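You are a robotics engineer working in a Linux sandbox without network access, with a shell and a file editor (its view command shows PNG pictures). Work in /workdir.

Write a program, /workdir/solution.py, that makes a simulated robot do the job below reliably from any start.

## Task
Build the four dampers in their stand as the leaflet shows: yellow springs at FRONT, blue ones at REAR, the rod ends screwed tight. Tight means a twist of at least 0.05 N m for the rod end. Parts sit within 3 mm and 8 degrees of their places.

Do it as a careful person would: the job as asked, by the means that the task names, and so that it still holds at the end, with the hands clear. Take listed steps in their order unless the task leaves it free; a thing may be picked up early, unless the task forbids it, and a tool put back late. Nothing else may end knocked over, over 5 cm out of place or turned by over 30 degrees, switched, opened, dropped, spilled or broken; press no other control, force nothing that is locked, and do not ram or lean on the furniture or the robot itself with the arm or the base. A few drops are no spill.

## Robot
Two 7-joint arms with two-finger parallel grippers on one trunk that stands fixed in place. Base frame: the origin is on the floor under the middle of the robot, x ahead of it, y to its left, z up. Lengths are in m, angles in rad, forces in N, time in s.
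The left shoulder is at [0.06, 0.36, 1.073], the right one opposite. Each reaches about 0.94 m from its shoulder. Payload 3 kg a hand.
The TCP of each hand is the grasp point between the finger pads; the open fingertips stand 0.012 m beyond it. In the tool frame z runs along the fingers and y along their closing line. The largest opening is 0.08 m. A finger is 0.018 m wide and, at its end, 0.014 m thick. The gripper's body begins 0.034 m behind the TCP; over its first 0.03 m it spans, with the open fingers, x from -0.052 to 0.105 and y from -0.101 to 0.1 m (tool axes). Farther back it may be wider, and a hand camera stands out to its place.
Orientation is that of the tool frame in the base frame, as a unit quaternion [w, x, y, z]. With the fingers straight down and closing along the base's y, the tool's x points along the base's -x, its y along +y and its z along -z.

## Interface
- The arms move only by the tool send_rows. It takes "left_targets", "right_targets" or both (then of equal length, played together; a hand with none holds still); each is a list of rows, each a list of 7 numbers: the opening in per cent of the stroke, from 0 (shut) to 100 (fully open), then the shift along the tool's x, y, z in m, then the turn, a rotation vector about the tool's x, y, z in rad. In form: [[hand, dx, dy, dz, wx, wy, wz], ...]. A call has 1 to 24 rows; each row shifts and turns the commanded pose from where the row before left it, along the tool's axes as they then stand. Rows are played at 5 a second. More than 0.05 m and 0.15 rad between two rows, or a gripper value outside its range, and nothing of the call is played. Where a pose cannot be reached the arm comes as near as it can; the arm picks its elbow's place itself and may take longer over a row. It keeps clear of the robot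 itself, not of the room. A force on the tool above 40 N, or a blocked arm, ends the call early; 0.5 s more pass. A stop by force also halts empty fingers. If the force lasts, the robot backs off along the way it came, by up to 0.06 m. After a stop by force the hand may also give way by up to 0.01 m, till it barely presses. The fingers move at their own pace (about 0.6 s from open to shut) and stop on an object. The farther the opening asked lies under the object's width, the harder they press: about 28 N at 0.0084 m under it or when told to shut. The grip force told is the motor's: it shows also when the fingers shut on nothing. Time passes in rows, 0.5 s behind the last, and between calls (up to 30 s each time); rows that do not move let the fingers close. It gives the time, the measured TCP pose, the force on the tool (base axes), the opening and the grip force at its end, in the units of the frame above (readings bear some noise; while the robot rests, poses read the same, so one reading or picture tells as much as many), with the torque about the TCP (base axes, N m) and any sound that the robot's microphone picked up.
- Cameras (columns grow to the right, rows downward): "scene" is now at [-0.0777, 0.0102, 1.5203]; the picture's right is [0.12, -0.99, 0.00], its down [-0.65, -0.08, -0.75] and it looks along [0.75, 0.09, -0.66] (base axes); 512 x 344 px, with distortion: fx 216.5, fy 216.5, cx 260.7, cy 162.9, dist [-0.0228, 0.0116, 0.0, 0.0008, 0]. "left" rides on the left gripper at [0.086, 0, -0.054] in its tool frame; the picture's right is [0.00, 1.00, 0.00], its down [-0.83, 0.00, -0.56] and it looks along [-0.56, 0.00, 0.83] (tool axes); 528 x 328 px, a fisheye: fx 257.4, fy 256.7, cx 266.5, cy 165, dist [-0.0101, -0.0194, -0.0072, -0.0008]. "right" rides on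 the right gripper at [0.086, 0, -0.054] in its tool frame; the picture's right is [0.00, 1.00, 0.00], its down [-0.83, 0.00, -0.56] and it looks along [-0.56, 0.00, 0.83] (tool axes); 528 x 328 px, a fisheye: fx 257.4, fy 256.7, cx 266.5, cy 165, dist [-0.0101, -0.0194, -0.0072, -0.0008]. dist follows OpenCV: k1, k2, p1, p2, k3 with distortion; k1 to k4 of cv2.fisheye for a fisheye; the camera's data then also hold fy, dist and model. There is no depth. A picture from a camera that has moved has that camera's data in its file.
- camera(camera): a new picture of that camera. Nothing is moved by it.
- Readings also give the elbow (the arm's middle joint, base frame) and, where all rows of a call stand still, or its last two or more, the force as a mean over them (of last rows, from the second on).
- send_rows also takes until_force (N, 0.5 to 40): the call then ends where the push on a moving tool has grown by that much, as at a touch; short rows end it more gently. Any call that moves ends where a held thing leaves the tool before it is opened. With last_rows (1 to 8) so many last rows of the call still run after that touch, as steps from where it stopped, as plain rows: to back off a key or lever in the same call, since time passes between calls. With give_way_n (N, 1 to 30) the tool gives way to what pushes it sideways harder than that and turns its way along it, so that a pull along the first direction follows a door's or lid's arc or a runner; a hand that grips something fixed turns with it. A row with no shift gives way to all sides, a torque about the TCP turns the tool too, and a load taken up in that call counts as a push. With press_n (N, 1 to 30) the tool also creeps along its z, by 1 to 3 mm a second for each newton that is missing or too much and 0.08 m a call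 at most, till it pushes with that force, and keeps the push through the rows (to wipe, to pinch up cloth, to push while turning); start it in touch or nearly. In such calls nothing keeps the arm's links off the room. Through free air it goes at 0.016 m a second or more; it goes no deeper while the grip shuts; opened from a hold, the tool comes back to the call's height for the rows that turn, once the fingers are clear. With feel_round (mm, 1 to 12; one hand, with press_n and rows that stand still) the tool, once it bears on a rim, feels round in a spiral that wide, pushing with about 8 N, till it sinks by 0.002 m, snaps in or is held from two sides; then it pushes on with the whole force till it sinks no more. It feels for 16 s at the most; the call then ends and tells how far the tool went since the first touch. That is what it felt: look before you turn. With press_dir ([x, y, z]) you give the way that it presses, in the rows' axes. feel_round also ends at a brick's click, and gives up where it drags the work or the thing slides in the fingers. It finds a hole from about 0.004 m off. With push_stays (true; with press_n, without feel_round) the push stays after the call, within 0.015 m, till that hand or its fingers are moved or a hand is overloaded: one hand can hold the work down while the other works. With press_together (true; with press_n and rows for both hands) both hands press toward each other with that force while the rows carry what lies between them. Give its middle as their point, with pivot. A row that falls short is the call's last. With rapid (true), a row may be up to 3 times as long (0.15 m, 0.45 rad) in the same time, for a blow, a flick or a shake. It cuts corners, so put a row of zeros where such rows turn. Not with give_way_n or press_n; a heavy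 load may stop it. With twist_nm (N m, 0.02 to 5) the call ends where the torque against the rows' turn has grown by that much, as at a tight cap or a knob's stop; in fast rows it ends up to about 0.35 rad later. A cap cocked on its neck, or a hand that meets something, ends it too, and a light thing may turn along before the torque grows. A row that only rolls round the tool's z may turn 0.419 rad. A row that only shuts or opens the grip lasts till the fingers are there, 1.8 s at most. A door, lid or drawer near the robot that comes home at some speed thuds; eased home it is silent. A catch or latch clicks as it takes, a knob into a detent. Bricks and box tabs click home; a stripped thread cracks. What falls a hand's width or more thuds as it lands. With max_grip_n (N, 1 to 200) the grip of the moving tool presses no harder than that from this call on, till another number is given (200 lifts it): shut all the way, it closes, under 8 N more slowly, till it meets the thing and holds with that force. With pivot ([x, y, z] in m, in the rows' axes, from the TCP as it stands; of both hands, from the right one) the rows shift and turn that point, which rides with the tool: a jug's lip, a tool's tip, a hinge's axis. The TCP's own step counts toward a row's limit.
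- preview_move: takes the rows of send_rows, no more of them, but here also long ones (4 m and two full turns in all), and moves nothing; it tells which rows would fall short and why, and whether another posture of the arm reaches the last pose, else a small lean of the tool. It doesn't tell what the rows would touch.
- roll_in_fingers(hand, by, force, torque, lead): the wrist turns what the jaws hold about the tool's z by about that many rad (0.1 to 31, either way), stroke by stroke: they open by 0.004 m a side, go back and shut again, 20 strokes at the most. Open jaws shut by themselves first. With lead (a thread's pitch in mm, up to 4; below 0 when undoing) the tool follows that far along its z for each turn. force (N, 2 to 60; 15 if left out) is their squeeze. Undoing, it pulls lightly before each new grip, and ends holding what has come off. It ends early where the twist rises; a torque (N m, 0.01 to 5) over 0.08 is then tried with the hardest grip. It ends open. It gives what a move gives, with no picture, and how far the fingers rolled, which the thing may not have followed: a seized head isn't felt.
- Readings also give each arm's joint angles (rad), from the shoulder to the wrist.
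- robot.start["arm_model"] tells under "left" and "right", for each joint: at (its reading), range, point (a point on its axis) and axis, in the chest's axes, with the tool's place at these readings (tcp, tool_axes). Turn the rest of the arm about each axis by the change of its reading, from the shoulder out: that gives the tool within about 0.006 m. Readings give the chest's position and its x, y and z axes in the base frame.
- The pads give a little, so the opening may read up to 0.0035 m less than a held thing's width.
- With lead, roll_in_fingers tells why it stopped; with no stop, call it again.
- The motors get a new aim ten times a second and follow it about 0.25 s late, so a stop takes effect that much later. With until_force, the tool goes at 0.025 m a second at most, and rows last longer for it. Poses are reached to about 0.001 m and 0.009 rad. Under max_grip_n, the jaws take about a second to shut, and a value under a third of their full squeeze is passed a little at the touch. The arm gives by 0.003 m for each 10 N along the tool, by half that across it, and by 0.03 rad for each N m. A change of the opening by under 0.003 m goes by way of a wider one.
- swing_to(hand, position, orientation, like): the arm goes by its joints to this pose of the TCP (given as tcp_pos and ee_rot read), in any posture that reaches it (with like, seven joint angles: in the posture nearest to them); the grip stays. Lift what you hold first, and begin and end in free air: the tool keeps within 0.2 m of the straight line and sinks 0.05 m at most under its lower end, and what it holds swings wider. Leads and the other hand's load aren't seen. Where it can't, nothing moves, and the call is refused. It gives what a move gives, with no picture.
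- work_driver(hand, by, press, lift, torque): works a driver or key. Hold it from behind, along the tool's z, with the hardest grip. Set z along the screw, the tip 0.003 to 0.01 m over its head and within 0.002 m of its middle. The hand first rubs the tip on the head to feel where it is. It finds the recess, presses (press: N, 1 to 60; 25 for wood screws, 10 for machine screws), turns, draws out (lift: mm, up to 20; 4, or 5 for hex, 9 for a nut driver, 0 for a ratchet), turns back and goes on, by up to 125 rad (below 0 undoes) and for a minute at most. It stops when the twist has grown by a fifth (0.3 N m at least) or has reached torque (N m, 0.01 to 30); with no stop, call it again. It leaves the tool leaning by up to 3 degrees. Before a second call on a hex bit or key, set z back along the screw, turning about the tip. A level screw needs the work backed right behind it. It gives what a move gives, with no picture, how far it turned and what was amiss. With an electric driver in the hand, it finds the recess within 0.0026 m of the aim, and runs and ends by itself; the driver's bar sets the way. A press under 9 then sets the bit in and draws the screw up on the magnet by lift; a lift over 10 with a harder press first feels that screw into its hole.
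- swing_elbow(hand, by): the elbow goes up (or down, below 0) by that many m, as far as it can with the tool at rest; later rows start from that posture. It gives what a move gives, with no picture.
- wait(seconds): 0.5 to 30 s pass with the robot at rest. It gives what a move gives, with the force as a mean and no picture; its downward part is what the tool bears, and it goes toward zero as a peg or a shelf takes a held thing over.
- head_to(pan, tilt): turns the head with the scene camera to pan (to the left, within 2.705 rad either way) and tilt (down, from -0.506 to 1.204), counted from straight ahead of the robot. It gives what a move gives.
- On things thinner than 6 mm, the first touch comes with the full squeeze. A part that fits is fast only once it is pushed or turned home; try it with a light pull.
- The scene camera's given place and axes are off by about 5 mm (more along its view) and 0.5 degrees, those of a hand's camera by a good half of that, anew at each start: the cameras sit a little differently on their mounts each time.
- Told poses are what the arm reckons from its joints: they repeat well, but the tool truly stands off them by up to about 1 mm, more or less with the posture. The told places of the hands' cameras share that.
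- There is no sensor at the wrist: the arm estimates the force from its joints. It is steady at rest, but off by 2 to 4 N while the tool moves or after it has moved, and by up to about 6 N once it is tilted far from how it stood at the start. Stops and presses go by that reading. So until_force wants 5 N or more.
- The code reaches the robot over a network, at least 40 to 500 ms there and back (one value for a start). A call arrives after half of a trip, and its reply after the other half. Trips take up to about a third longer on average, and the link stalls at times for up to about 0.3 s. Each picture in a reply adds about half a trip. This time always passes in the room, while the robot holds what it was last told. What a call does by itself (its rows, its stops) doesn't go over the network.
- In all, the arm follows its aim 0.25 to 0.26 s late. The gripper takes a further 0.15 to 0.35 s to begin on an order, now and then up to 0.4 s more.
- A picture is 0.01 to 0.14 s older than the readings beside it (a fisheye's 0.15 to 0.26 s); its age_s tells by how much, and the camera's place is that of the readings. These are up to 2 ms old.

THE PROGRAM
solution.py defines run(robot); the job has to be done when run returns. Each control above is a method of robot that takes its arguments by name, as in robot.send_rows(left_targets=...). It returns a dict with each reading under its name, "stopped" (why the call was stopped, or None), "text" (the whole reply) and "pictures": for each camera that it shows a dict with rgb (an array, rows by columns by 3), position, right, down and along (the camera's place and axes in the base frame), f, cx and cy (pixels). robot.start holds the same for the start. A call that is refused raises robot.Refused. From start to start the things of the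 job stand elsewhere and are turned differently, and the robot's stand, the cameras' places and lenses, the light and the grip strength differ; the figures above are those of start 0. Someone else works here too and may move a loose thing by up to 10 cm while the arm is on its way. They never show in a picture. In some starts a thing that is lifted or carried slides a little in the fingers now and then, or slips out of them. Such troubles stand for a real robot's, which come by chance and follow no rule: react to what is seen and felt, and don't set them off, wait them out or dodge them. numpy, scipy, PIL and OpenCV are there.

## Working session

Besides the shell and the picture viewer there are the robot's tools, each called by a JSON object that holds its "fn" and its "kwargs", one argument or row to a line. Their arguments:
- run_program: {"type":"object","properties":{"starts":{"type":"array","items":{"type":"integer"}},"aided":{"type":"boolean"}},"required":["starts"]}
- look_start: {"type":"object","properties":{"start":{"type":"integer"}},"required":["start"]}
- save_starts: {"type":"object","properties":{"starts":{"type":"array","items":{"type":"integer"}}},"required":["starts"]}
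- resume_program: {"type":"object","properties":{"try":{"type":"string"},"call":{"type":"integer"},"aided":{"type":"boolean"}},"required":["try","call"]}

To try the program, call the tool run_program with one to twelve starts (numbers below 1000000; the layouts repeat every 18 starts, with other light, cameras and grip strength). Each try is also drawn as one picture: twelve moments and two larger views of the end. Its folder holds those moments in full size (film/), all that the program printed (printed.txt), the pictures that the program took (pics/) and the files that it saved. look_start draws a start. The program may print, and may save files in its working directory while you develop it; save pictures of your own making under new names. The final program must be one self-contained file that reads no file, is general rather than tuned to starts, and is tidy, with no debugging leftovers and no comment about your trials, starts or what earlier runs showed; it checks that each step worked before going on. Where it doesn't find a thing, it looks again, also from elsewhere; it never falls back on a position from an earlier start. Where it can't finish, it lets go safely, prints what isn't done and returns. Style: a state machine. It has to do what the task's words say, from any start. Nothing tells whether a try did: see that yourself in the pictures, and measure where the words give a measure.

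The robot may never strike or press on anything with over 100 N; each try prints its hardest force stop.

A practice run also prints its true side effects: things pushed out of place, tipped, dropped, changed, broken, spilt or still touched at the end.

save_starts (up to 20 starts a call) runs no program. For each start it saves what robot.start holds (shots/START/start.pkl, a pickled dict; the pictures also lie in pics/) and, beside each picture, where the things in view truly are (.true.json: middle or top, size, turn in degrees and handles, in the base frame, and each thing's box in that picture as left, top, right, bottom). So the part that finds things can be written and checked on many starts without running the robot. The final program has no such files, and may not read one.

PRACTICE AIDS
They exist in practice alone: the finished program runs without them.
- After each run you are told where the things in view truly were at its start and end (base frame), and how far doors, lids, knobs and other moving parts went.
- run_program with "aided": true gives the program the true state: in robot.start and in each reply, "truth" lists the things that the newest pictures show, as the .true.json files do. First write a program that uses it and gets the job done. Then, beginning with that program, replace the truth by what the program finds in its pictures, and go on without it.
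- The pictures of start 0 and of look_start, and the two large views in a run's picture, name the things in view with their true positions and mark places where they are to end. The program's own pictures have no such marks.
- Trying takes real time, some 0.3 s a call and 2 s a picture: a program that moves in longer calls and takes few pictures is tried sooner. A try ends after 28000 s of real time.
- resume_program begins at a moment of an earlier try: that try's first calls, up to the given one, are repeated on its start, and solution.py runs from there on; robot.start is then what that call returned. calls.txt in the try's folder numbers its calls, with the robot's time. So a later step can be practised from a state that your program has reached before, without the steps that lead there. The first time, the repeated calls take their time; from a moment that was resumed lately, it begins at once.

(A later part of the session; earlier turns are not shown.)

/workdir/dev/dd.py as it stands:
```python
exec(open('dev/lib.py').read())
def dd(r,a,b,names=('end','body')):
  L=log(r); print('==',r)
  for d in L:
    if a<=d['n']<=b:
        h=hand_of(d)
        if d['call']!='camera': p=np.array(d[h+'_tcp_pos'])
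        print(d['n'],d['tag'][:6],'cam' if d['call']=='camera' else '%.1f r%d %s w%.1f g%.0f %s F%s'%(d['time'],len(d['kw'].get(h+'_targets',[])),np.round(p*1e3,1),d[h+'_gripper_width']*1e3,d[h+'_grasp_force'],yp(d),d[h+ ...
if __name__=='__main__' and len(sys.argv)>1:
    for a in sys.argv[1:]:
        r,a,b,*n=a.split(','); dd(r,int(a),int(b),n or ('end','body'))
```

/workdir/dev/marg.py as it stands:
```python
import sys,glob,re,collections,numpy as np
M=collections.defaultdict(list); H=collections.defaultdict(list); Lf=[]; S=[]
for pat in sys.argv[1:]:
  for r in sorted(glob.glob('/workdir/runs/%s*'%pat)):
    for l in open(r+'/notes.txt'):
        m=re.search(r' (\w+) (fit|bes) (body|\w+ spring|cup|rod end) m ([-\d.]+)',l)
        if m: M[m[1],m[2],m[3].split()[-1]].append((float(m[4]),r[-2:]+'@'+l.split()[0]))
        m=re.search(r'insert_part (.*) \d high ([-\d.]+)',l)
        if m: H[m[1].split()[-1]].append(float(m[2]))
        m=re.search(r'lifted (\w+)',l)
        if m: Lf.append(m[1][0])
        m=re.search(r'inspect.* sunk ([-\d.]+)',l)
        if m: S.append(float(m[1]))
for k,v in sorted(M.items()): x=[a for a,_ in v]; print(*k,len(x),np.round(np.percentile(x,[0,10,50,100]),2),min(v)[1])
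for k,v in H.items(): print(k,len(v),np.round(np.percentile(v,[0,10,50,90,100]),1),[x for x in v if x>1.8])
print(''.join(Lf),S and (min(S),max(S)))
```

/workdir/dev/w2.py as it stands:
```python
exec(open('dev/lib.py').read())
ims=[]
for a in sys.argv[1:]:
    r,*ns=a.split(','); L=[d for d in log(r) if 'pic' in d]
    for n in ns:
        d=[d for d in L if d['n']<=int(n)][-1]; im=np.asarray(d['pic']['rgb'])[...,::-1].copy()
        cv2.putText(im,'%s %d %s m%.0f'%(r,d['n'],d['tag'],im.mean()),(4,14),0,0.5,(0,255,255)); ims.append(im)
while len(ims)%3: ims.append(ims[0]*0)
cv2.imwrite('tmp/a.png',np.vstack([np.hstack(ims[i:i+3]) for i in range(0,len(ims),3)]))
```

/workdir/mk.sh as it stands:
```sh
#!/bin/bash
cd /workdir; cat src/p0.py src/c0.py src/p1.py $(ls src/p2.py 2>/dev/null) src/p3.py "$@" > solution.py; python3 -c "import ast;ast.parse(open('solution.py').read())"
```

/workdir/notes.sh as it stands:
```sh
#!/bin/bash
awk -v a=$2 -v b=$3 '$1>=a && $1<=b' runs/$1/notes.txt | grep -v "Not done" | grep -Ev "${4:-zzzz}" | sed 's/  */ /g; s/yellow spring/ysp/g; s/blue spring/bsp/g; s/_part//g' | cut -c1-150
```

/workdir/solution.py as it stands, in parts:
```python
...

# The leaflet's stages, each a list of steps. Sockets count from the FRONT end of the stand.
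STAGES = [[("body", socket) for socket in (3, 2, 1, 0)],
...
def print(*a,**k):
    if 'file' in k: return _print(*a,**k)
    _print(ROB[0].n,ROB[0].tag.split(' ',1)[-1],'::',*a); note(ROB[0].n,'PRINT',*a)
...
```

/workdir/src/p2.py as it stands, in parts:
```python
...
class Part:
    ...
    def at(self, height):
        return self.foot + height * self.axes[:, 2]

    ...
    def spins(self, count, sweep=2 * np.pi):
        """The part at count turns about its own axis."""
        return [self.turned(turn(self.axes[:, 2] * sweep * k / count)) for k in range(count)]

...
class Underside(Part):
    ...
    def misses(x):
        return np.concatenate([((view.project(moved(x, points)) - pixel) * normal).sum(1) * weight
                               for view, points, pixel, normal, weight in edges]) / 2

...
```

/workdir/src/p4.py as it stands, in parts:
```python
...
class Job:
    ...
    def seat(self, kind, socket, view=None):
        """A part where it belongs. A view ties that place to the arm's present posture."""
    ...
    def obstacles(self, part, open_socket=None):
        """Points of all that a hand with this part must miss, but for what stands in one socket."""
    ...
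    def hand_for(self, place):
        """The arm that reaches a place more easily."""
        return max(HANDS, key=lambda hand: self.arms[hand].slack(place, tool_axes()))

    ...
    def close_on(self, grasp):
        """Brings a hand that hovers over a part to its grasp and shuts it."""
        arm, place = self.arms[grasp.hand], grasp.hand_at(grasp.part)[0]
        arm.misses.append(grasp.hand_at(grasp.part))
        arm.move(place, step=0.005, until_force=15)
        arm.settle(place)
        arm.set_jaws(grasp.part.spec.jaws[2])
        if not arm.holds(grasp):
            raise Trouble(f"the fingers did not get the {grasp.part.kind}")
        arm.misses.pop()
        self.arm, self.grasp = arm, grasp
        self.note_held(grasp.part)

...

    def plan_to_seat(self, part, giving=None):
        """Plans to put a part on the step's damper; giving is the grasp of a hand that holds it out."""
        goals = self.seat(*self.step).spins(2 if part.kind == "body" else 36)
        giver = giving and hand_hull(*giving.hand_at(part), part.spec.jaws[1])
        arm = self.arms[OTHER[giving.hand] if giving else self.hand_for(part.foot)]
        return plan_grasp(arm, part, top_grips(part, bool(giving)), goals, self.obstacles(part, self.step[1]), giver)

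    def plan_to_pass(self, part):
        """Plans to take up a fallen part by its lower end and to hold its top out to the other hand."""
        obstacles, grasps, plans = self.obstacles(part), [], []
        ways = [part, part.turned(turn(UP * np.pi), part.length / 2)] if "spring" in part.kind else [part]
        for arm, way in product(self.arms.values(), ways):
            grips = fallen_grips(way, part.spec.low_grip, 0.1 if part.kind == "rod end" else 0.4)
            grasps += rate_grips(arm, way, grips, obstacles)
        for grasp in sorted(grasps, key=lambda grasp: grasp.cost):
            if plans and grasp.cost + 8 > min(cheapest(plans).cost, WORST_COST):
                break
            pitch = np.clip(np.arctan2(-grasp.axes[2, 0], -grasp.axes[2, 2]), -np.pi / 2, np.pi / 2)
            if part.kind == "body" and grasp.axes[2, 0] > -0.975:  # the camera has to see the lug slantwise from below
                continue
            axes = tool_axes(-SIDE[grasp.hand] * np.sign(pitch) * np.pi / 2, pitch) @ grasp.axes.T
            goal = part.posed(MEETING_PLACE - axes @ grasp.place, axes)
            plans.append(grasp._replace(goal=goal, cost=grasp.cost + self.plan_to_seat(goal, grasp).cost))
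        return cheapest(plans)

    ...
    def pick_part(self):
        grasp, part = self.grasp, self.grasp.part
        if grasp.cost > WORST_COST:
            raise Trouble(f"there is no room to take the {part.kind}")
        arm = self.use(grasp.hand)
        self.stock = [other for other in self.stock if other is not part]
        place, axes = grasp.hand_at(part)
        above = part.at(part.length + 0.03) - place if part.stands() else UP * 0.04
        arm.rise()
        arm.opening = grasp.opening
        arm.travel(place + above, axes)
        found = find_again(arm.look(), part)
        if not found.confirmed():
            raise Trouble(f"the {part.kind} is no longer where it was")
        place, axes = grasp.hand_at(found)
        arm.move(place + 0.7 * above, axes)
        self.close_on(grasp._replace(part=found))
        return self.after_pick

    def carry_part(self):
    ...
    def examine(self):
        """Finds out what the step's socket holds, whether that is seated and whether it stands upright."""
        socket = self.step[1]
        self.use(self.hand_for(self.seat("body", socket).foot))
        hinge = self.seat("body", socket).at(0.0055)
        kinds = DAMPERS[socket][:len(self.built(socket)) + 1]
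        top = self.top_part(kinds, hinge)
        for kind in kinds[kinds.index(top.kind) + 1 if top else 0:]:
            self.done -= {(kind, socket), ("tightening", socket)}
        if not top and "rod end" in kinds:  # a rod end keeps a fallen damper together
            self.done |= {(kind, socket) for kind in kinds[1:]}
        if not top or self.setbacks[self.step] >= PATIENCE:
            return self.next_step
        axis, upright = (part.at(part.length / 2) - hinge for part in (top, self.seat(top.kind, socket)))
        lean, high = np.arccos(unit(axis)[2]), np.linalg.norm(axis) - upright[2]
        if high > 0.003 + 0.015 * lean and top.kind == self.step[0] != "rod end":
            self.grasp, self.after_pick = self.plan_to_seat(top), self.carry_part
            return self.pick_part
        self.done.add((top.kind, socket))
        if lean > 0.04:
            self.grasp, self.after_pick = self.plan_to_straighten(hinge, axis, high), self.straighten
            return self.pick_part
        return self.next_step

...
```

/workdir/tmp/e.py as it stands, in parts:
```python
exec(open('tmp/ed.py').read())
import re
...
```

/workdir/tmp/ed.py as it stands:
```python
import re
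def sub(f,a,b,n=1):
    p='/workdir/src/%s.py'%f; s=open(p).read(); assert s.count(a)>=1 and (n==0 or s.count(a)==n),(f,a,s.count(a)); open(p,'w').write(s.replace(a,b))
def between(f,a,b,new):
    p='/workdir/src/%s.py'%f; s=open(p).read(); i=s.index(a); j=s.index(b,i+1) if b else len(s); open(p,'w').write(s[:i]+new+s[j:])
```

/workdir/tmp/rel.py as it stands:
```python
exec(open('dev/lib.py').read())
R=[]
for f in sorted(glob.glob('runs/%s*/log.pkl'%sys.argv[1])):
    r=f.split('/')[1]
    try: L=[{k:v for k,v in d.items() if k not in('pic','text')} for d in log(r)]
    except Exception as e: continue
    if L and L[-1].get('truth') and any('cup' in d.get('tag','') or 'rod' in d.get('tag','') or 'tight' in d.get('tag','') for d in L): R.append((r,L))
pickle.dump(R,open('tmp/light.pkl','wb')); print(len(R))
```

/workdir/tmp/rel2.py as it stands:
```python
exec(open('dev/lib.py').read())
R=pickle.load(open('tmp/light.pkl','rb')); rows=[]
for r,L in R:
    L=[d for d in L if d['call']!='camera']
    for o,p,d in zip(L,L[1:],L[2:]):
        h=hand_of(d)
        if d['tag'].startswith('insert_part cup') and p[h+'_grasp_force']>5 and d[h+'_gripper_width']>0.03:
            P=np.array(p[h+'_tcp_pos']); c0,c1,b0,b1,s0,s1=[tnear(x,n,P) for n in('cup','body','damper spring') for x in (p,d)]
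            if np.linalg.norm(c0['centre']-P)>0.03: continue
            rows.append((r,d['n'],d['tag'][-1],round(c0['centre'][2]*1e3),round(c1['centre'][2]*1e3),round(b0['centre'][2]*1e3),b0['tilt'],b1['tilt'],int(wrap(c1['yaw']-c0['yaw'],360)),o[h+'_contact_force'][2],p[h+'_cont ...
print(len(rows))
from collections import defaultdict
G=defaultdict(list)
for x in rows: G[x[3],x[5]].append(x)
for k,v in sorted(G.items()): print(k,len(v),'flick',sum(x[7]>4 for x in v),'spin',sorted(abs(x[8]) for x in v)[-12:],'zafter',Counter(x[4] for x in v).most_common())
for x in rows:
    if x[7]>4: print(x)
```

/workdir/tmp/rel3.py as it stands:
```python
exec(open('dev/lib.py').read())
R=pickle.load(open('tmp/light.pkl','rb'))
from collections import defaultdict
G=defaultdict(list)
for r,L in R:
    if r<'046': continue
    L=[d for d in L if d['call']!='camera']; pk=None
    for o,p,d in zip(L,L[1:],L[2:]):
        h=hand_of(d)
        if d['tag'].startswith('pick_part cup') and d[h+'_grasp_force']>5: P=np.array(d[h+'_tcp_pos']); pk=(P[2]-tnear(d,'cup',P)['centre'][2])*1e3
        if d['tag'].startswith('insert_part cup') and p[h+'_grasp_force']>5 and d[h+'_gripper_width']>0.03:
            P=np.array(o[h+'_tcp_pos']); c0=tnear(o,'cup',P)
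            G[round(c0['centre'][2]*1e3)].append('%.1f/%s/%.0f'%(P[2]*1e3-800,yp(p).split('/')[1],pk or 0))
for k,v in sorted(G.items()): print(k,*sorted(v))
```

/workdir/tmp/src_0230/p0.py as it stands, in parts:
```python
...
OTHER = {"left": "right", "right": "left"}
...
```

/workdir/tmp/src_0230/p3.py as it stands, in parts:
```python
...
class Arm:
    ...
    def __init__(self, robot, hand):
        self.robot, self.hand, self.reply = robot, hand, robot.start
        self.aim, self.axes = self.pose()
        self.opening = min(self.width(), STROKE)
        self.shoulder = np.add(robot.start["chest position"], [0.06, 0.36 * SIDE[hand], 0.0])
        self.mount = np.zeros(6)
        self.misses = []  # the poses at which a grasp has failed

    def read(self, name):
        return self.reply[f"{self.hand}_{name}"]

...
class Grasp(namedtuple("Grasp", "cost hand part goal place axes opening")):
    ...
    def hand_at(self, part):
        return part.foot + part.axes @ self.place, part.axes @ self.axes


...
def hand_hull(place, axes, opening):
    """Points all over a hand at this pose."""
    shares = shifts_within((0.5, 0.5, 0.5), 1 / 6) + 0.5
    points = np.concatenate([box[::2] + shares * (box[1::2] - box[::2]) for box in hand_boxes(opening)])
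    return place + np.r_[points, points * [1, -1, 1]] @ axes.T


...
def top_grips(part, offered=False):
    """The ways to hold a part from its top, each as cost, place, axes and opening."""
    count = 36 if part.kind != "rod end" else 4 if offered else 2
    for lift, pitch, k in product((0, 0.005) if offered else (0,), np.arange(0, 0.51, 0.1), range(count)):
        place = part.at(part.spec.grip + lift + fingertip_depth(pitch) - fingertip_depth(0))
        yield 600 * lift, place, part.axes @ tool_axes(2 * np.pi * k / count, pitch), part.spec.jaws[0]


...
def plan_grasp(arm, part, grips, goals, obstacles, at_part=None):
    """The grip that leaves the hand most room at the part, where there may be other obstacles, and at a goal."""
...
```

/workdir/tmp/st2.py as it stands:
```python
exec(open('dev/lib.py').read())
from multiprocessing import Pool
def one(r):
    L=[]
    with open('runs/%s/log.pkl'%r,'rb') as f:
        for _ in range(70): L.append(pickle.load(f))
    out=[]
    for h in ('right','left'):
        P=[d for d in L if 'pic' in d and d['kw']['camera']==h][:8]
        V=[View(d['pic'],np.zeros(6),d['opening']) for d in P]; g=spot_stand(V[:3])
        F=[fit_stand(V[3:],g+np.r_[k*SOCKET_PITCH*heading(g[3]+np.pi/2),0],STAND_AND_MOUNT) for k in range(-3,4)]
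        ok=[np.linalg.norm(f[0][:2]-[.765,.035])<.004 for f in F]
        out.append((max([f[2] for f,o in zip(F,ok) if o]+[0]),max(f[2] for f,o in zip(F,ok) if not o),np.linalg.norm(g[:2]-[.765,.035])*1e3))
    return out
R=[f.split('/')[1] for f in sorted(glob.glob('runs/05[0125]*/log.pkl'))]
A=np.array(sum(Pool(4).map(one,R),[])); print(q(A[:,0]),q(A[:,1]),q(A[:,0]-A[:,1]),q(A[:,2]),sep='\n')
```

```bash
cd /workdir; cat > pr.sh <<'E'
#!/bin/bash
for r in runs/$1*; do echo == $r; grep -v "^ *$" $r/printed.txt | grep -v "All four" | cut -c1-130 | head -${2:-20}; done
E
chmod +x pr.sh; ./pr.sh 056; sed -i "s/runs\/0\[345\]\*\/log.pkl'/runs\/%s*\/log.pkl'%sys.argv[1]/" tmp/rel.py; python3 tmp/rel.py 056; python3 tmp/rel2.py; python3 tmp/rel3.py; python3 dev/marg.py 056
```

```text
== runs/056_start50
== runs/056_start53
== runs/056_start54
337 cup 3 :: pick_part: the right hand did not get to [ 0.8 -0.1  0.8]
355 cup 3 :: pick_part: the right hand did not get to [ 0.8 -0.1  0.8]
373 cup 3 :: pick_part: the right hand did not get to [ 0.8 -0.1  0.8]
391 cup 3 :: pick_part: the right hand did not get to [ 0.8 -0.1  0.8]
409 cup 3 :: pick_part: the right hand did not get to [ 0.8 -0.1  0.8]
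427 cup 3 :: pick_part: the right hand did not get to [ 0.8 -0.1  0.8]
445 cup 3 :: pick_part: the right hand did not get to [ 0.8 -0.1  0.8]
465 cup 3 :: pick_part: the right hand did not get to [ 0.8 -0.1  0.8]
483 cup 3 :: pick_part: the right hand did not get to [ 0.8 -0.1  0.8]
501 cup 3 :: pick_part: the right hand did not get to [ 0.8 -0.1  0.8]
597 rod end 2 :: Not done: cup of damper 4, counted from FRONT.
597 rod end 2 :: Not done: rod end of damper 4, counted from FRONT.
== runs/056_start56
== runs/056_start62
== runs/056_start63
86 body 2 :: carry_part: the body slipped out of the fingers
166 body 0 :: carry_part: the body slipped out of the fingers
== runs/056_start64
246 blue spring 2 :: STOP stopped in row 5 (left hand): the held thing left the tool
246 blue spring 2 :: carry_part: the blue spring slipped out of the fingers
354 cup 3 :: pick_part: the right hand did not get to [ 0.8 -0.1  0.8]
== runs/056_start65
== runs/056_start66
18 body 3 :: find_stand: the stand is not seen clearly
== runs/056_start67
10
39
(832, 797) 4 flick 0 spin [0, 0, 0, 0] zafter [(832, 4)]
(832, 798) 1 flick 0 spin [0] zafter [(832, 1)]
(833, 797) 9 flick 0 spin [0, 0, 0, 0, 0, 0, 0, 0, 0] zafter [(832, 9)]
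(833, 798) 21 flick 0 spin [0, 0, 0, 0, 0, 0, 0, 0, 0, 1, 1, 1] zafter [(832, 21)]
(834, 797) 1 flick 0 spin [3] zafter [(832, 1)]
(834, 798) 3 flick 0 spin [0, 0, 0] zafter [(832, 3)]
832 41.6/0/9 41.8/5/10 41.8/5/9 42.2/5/10 42.9/11/10 43.3/22/11 43.4/11/11 43.4/23/11 43.6/11/12 44.4/23/12
833 40.6/0/8 41.1/0/8 41.6/5/9 42.1/0/9 42.1/5/10 42.2/0/10 42.2/5/10 42.3/5/10 42.4/11/10 42.4/5/10 42.4/5/10 42.5/5/9 42.5/5/9 42.7/0/11 42.7/11/9 42.8/11/10 42.8/5/10 43.1/11/11 43.1/11/11 43.3/11/9 43.3/22/11 43.7/22/11 43.7/5/10 44.6/22/12 44.6/23/12 45.0/23/12 45.1/22/13 45.2/22/13
834 43.3/11/9
check_part bes body 40 [0.57 0.62 0.65 0.77] 66@96
check_part bes cup 39 [0.68 0.92 0.99 1.  ] 54@287
check_part bes end 39 [0.88 0.95 0.98 1.  ] 66@397
check_part bes spring 40 [0.98 1.   1.   1.  ] 62@205
find_again fit body 42 [0.63 0.7  0.77 0.9 ] 62@53
find_again fit cup 53 [0.78 0.82 0.97 1.  ] 66@281
find_again fit end 39 [0.82 0.86 0.97 1.  ] 56@355
find_again fit spring 41 [0.88 0.98 1.   1.  ] 62@187
find_in_fingers fit body 40 [0.56 0.63 0.74 0.87] 62@63
find_in_fingers fit cup 39 [0.27 0.46 0.59 0.8 ] 53@333
find_in_fingers fit end 49 [0.24 0.28 0.47 0.85] 65@454
find_in_fingers fit spring 40 [0.79 0.84 0.99 1.  ] 50@248
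find_on_damper fit body 14 [0.11 0.28 0.39 0.66] 63@174
find_on_damper fit cup 11 [0.26 0.26 0.39 0.47] 54@399
find_on_damper fit spring 12 [0.08 0.85 0.9  0.97] 64@254
next_seat fit end 49 [0.58 0.86 0.99 1.  ] 65@362
body 40 [-1.4 -0.7  0.3  0.7  1.2] []
spring 40 [-1.3 -0.9 -0.3  0.7  1.1] []
cup 39 [-0.7 -0.3  0.3  1.4  2.2] [2.2, 2.2]
end 88 [-2.2 -0.7  0.   0.6  2.7] [2.7, 2.7, 2.3, 2.3, 2.0, 2.1, 1.9]
TTTTFFTTTFFTTTTTTTTTTFTTTTTTTTTTTTFFFFFTTTTTTTTTT []
```

```bash
cd /workdir && python3 dev/dd.py 056_start54,331,339,cup,body 056_start54,352,356,cup 056_start54,442,446,cup 056_start64,349,356,cup,body 056_start64,370,374,cup | cut -c1-170; ./notes.sh 056_start54 325 356; python3 dev/w2.py 056_start54,334,352 056_start66,10,12,14,18
```

```text
== 056_start54
331 check_ 522.5 r8 [765.9   6.4 895. ] w34.2 g0 9/5 F[-0.7, -0.7, -1.2] [766   6 832] y-120 t0 [765   6 797] y-90 t0 
332 check_ cam [766   6 832] y-120 t0 [765   6 797] y-90 t0 
333 pick_p 524.2 r4 [766.3   6.7 930.3] w34.2 g0 9/5 F[-1.1, 1.1, -1.0] [766   6 832] y-120 t0 [765   6 797] y-90 t0 
334 pick_p 526.1 r6 [ 781.  -146.6  930.5] w34.2 g0 -2/0 F[-0.4, -0.3, 0.5] [ 780 -146  758] y-112 t0 [765 -50 797] y-90 t0 
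335 pick_p 528.9 r11 [ 780.3 -145.9  795.3] w34.2 g0 -2/0 F[-0.1, -0.7, 0.2] [ 780 -146  758] y-112 t0 [765 -50 797] y-90 t0 
336 pick_p cam [ 780 -146  758] y-112 t0 [765 -50 797] y-90 t0 
337 pick_p 530.0 r2 [ 782.  -145.1  793.3] w34.2 g0 -2/0 F[-0.6, -1.3, 11.7] [ 780 -146  758] y-112 t0 [766 -50 798] y-90 t1 
338 recove 532.2 r8 [ 782.  -145.1  793.3] w34.2 g0 -2/0 F[-0.6, -0.2, 10.7] [ 780 -146  758] y-112 t0 [766 -50 798] y-90 t1 
339 recove 535.4 r13 [ 780.  -145.1  929.5] w34.2 g0 -2/0 F[-2.3, 0.8, -2.0] [ 780 -146  758] y-112 t0 [765 -49 797] y-90 t0 
== 056_start54
352 pick_p 562.8 r8 [ 781.3 -145.8  930. ] w33.9 g0 -1/0 F[-1.4, 0.2, 1.2] [ 780 -146  758] y-112 t0 
353 pick_p 565.6 r11 [ 781.6 -145.5  795.5] w33.9 g0 -1/0 F[-1.2, 0.7, -2.7] [ 780 -146  758] y-112 t0 
354 pick_p cam [ 780 -146  758] y-112 t0 
355 pick_p 566.7 r2 [ 782.2 -144.8  793. ] w33.9 g0 -1/0 F[-1.9, -1.2, 7.8] [ 780 -146  758] y-112 t0 
356 recove 568.9 r8 [ 782.1 -144.7  793. ] w33.9 g0 -1/0 F[-1.7, -0.7, 7.9] [ 780 -146  758] y-112 t0 
== 056_start54
442 pick_p 747.7 r8 [ 780.4 -145.1  929.9] w34.2 g0 -2/0 F[-1.1, 1.4, 1.5] [ 780 -146  758] y-112 t0 
443 pick_p 750.5 r11 [ 780.6 -145.1  795. ] w34.2 g0 -2/0 F[-1.3, -0.8, 2.0] [ 780 -146  758] y-112 t0 
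444 pick_p cam [ 780 -146  758] y-112 t0 
445 pick_p 751.6 r2 [ 783.8 -145.4  793. ] w34.2 g0 -3/0 F[-3.4, -1.2, 9.2] [ 780 -146  758] y-112 t0 
446 recove 753.8 r8 [ 783.8 -145.4  792.9] w34.2 g0 -3/0 F[-2.1, -0.8, 10.4] [ 780 -146  758] y-112 t0 
== 056_start64
325 insert cup 2 find_in_fingers fit cup m 0.54 [765.2 7.6 877.7] yaw 60 lean 1 err [0 1 1] y-120 t1
325 insert cup 2 held [ 1.8 0.9 14.8] lean 0.7 err [0 1 1] y-120 t1
328 insert cup 2 high 0.9
332 check cup 2 check bes cup m 1.00 [765.1 6. 826.7] yaw 90 lean 0 err [-1 0 1] y-120 t0
336 pick cup 3 find_again fit cup m 0.98 [ 780.2 -145.6 752.2] yaw 67 lean 0 err [0 0 0] y-112 t0
337 PRINT pick: the right hand did not get to [ 0.8 -0.1 0.8]
345 examine cup 3 find_on_damper fit body m 0.43 [765. -47.5 746.6] yaw 90 lean 1 err [ 1 1 -2] y-90 t0
345 examine cup 3 find_on_damper fit bsp m 0.86 [765.8 -48.2 776.5] yaw 90 lean 1 err [ 2 1 -2] y-80 t0
345 examine cup 3 find_on_damper fit cup m 0.39 [756.1 -46.8 831.7] yaw 90 lean 9 err [-11 -52 6] y-120 t0
354 pick cup 3 find_again fit cup m 0.99 [ 780.6 -145.7 752.1] yaw 169 lean 0 err [1 0 0] y-112 t0
355 PRINT pick: the right hand did not get to [ 0.8 -0.1 0.8]Traceback (most recent call last):
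  File "/workdir/dev/dd.py", line 11, in <module>
    r,a,b,*n=a.split(','); dd(r,int(a),int(b),n or ('end','body'))
                           ~~^^^^^^^^^^^^^^^^^^^^^^^^^^^^^^^^^^^^^
  File "/workdir/dev/dd.py", line 8, in dd
    print(d['n'],d['tag'][:6],'cam' if d['call']=='camera' else '%.1f r%d %s w%.1f g%.0f %s F%s'%(d['time'],len(d['kw'].get(h+'_targets',[])),np.round(p*1e3,1),d[h+'_gripper_width']*1e3,d[h+'_grasp_force'],yp(d),d[h+'_contact_force']),*[t and '%s y%d t%d'%((np.array(t['centre'])*1e3).astype(int),t['yaw'],t['tilt']) for t in [tnear(d,n,p) for n in names]],(d.get('stopped') or '')[11:60])
                                                                                                                                                                                                                                                                                                                                                 ^
UnboundLocalError: cannot access local variable 'p' where it is not associated with a value
```

View /workdir/tmp/a.png

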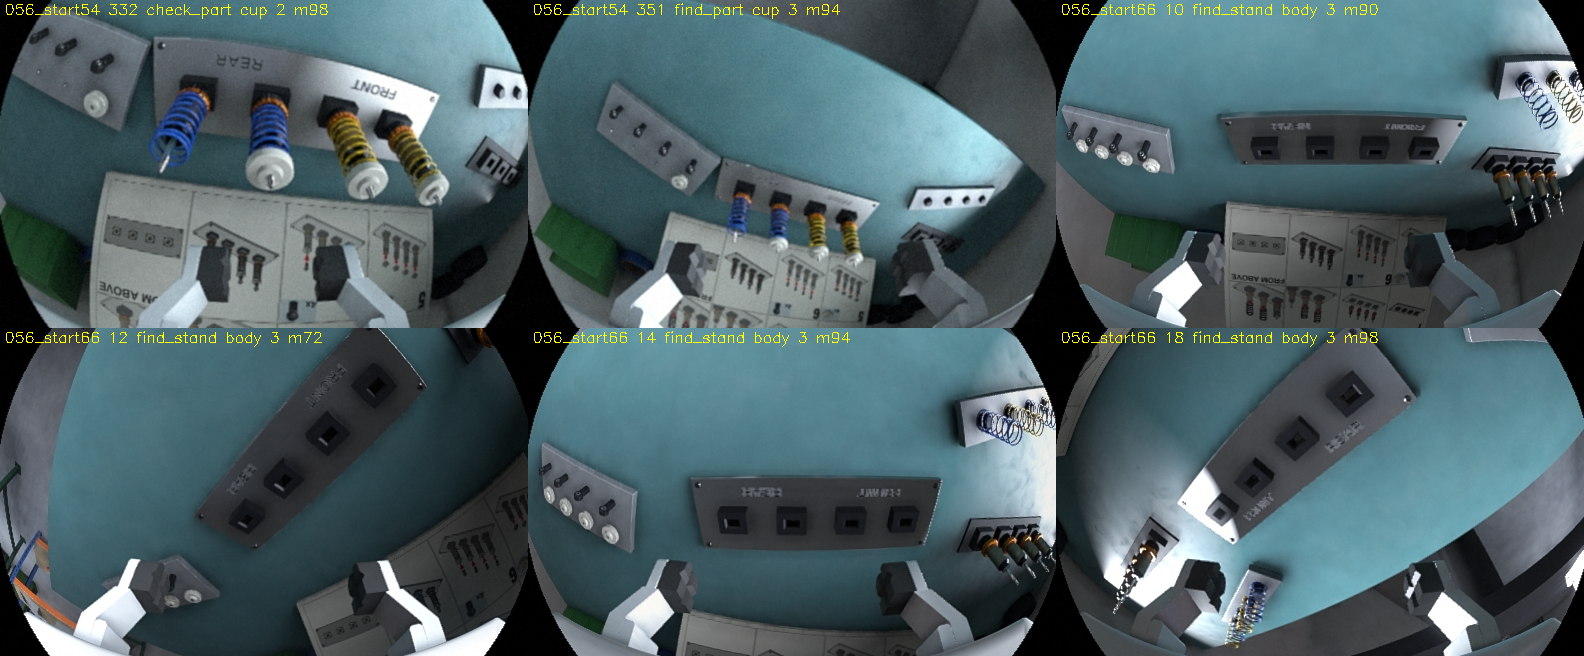

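```bash
cd /workdir && python3 - <<'E'
exec(open('tmp/ed.py').read())
between('p4','''    def plan_to_seat(self''','''    def plan_to_pass''','''    def plan_to_seat(self, part, giving=None, from_socket=None):
        """Plans to put a part on the step's damper; giving is the grasp of a hand that holds it out."""
        goals = self.seat(*self.step).spins(2 if part.kind == "body" else 36)
        if giving:
            hand, at_part = OTHER[giving.hand], hand_hull(*giving.hand_at(part), part.spec.jaws[1])
        else:
            hand, at_part = self.hand_for(part.foot), self.obstacles(part, from_socket)
        grips, at_goal = top_grips(part, bool(giving)), self.obstacles(part, self.step[1])
        return plan_grasp(self.arms[hand], part, grips, goals, at_goal, at_part)

''')
sub('p4','self.plan_to_seat(top), self.carry_part','self.plan_to_seat(top, from_socket=socket), self.carry_part')
sub('p4','''        arm.misses.append(grasp.hand_at(grasp.part))
''','')
sub('p4','''        arm.misses.pop()
''','')
sub('p4','''        above = part.at(part.length + 0.03)''','''        arm.misses.append((place, axes))
        above = part.at(part.length + 0.03)''')
sub('p4','''        self.close_on(grasp._replace(part=found))
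''','''        self.close_on(grasp._replace(part=found))
        arm.misses.pop()
''')
sub('p3','the poses at which a grasp has failed','the poses at which a pick has not succeeded')
E
cat dev/v7.py; sed -i "s/^R=.*/R=['056_start66','055_start54','056_start54']/; s/^A=.*/print(np.array(sum(Pool(2).map(one,R),[])))/" tmp/st2.py; python3 tmp/st2.py
```

```text
exec(open('dev/lib.py').read())
class R: pass
for n in range(18):
    r=R(); r.start=pickle.load(open('shots/%d/start.pkl'%n,'rb')); j=Job(r); j.stand={h:np.array([.765,.0347,.76,0]) for h in HANDS}
    T={}
    for f in glob.glob('shots/%d/pics/*.true.json'%n):
        q=json.load(open(f))
        for t in (q if isinstance(q,list) else q['things']): T[tuple(t['centre'])]=t
    P=[tpart(t) for t in T.values()]; S=[p for p in P if 'spring' in p.kind]
    for p in np.random.default_rng(n).permutation(len(S))[:2]: S[p].kind='blue spring'
    j.stock=P; j.pegs=list(P); o=[]; t0=time.time()
    for st in STEPS[:16]:
        j.step=st; G=[j.plan_to_seat(p) for p in j.stock if p.kind==st[0]]
        if not G: o.append('-'); j.done.add(st); continue
        g=min(G,key=lambda g:g.cost); j.stock.remove(g.part); j.done.add(st)
        o.append('%s%.0f/%d'%(j.hand_for(g.part.foot)[0],g.cost,round(10*np.arccos(-g.axes[2,2])) if g.goal else -1))
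    print(n,*o,'%.0fs'%(time.time()-t0))
[[  0.     0.44  16.4 ]
 [  0.67   0.55   2.24]
 [  0.83   0.69 110.11]
 [  0.95   0.73   5.39]
 [  0.83   0.68 110.22]
 [  0.93   0.71  14.32]]
```

```bash
cd /workdir && python3 dev/v7.py
```

```text
0 l1/2 l0/1 l0/0 l0/0 l0/0 l0/0 l1/2 l0/1 r1/4 r1/2 r0/1 r0/0 r2/4 r1/2 r1/1 r0/0 5s
1 l1/2 l0/1 l0/0 l0/0 l0/0 l0/0 l1/2 l0/1 r1/4 r1/2 r0/1 r0/1 r3/4 r1/2 r1/1 r0/0 4s
2 l1/2 l0/1 l1/2 l1/3 l0/0 l0/0 l1/2 l0/1 r1/4 r1/2 r0/1 r0/0 r3/4 r2/2 r1/1 r1/0 4s
3 l1/2 l1/1 l0/0 l0/0 l0/0 l0/0 l1/2 l0/1 r1/4 r1/2 r0/1 r0/0 r3/4 r1/2 r1/1 r0/0 4s
4 l1/2 l0/1 l0/0 l0/0 l0/0 l0/0 l1/2 l0/1 r1/4 r1/2 r0/1 r0/0 r3/4 r1/2 r1/1 r0/0 4s
5 l1/2 l0/1 l0/0 l0/1 l0/0 l0/0 l1/2 l0/1 r1/4 r1/2 r0/1 r0/0 r3/4 r2/2 r1/1 r1/0 4s
6 l1/2 l1/1 l0/0 l0/0 l0/0 l0/0 l1/2 l0/1 r1/4 r1/2 r0/1 r0/0 r2/4 r1/2 r1/1 r0/0 4s
7 l1/2 l0/1 l0/0 l0/0 l0/0 l0/0 l1/2 l0/1 r1/4 r1/2 r0/1 r0/0 r3/4 r1/2 r1/1 r0/0 4s
8 l1/3 l1/1 l1/2 l1/3 l0/0 l0/0 l1/2 l0/1 r1/4 r1/2 r0/1 r0/0 r3/4 r1/2 r1/1 r0/0 4s
9 l1/2 l0/1 l0/1 l0/1 l0/0 l0/0 l1/2 l0/1 r1/4 r1/2 r0/1 r0/1 r3/4 r2/2 r1/1 r1/0 4s
10 l1/2 l0/1 l0/0 l0/0 l0/0 l0/0 l1/2 l0/1 r2/4 r1/2 r0/1 r0/1 r3/4 r2/2 r1/1 r1/0 4s
11 l1/2 l0/1 l0/0 l0/0 l0/0 l0/0 l1/2 l0/1 r1/4 r1/2 r0/1 r0/0 r3/4 r2/2 r1/1 r1/0 4s
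12 l1/2 l0/1 l0/0 l0/0 l0/0 l0/0 l1/2 l0/1 r1/4 r1/2 r0/1 r0/0 r3/4 r1/2 r1/1 r0/0 4s
13 l1/3 l1/1 l1/2 l1/2 l0/0 l0/0 l1/2 l0/1 r1/4 r1/2 r0/1 r0/0 r3/4 r2/2 r1/1 r1/0 4s
14 l1/2 l1/2 l1/3 l1/4 l0/0 l0/0 l1/2 l0/1 r1/4 r1/2 r0/1 r0/0 r3/4 r1/2 r1/1 r0/0 4s
15 l1/2 l0/1 l0/0 l0/0 l0/0 l0/0 l1/2 l0/1 r2/4 r1/2 r0/1 r0/0 r3/4 r2/2 r1/1 r0/0 5s
16 l1/2 l0/1 l0/0 l0/0 l0/0 l0/0 l1/2 l0/1 r1/4 r1/2 r0/1 r0/0 r3/4 r1/2 r1/1 r0/0 5s
17 l1/2 l0/1 l0/1 l1/2 l0/0 l0/0 l1/2 l0/1 r2/4 r1/2 r0/1 r0/1 r3/4 r2/2 r1/1 r1/0 4s
```

```bash
cd /workdir && python3 - <<'E'
exec(open('tmp/ed.py').read())
sub('c0',"Sockets count from the FRONT end of the stand.","Sockets count from FRONT, the stand's end on the robot's left.")
E
./mk.sh src/p4.py; wc solution.py; awk 'length>120{print FILENAME":"FNR": "length}' solution.py; python3 -m pyflakes solution.py 2>&1 | head; python3 -m pycodestyle --max-line-length=120 solution.py 2>&1 | head; python3 - <<'E'
import re,ast,collections
s=open('/workdir/solution.py').read(); c=collections.Counter(re.findall(r'[A-Za-z_]\w*',s)); t=ast.parse(s)
names=[n.name for n in ast.walk(t) if isinstance(n,(ast.FunctionDef,ast.ClassDef))]+[n.id for b in t.body if isinstance(b,ast.Assign) for tg in b.targets for n in ast.walk(tg) if isinstance(n,ast.Name)]+[a.asname or a.name for n in t.body if isinstance(n,(ast.Import,ast.ImportFrom)) for a in n.names]
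print([n for n in names if c[n]<2])
for f in ast.walk(t):
    if isinstance(f,ast.FunctionDef):
        st={n.id for n in ast.walk(f) if isinstance(n,ast.Name) and isinstance(n.ctx,ast.Store)}|{a.arg for a in f.args.args}; ld={n.id for n in ast.walk(f) if isinstance(n,ast.Name) and isinstance(n.ctx,ast.Load)}
        if st-ld-{'_','self'}: print(f.name,st-ld)
print([m.start() for m in re.finditer(r'\n\n\n\n',s)], re.findall(r'[^\n]*\n\n?(?:def|class|# ----) [^\n]*',s.replace('\n\n\n','\x00'))[:8])
E
sed -n '/def plan_to_shift/,/def plan_to_straighten/p' solution.py
```

```text
 1546  9309 78763 solution.py
python3.13: No module named pyflakes
python3.13: No module named pycodestyle
[]
[] ['SNUG, TIGHT = 0.028, 0.075  # N m\x00# ---------------------------------------------------------------- pictures\n\ndef colour_maps(image):', '    return total / np.maximum(count, 1.3)\x00# ---------------------------------------------------------------- the stand\n\ndef spot_stand(views):', '    return x[:4], x[4:10], fitting.sum() / max(expected, 1)\x00# ---------------------------------------------------------------- the parts\n\nclass Part:', '    return [part.posed(part.foot, turn(UP * np.arctan2(along[1], along[0]))) for part in row]\x00# ---------------------------------------------------------------- the arms\n\nclass Trouble(Exception):', '        return self.read("grasp_force") * lever if width > self.opening else 0.0\x00# ---------------------------------------------------------------- planning a grasp\n\nclass Grasp(namedtuple("Grasp", "cost hand part goal place axes opening")):', '    return best\x00# ---------------------------------------------------------------- the job\n\nclass Job:']
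    def plan_to_shift(self, part):
        """Plans to lay a fallen part that is hard to get at on a clear spot, its top away from the robot."""
        obstacles, middle, plans = self.obstacles(part), part.length / 2, []
        height = BENCH_MIDDLE[2] + part.at(middle)[2] - part.hull()[:, 2].min()
        spots = np.r_[MEETING_PLACE[:2], height] + shifts_within((0.02, 0.12, 0), 0.02)
        spot = spots[(cdist(spots, obstacles).min(1).clip(0, 0.07) + 0.1 * spots[:, 0]).argmax()]
        skews = [0, -0.3, 0.3, -0.6, 0.6, -0.9, 0.9] + [-1.57, 1.57] * (part.kind != "body")
        ways = [(0.95, skew) for skew in skews] + [(0.36, 0), (1.15, 0)] if part.lies() else [(0.95, 0)]
        for arm, (share, skew) in product(self.arms.values(), ways):
            goals = [part.turned(turn(UP * (yaw - skew - part.bearing()))) for yaw in (-0.7, 0, 0.7)]
            goals = [goal.posed(goal.foot + spot - goal.at(middle)) for goal in goals]
            plan = plan_grasp(arm, part, fallen_grips(part, share * middle, 0.7, skew), goals, obstacles)
            plans.append(plan._replace(cost=plan.cost + 4 * abs(share - 1) + skew_cost(part, skew, obstacles)))
        return cheapest(plans)

    def plan_to_straighten(self, hinge, axis, high):
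```

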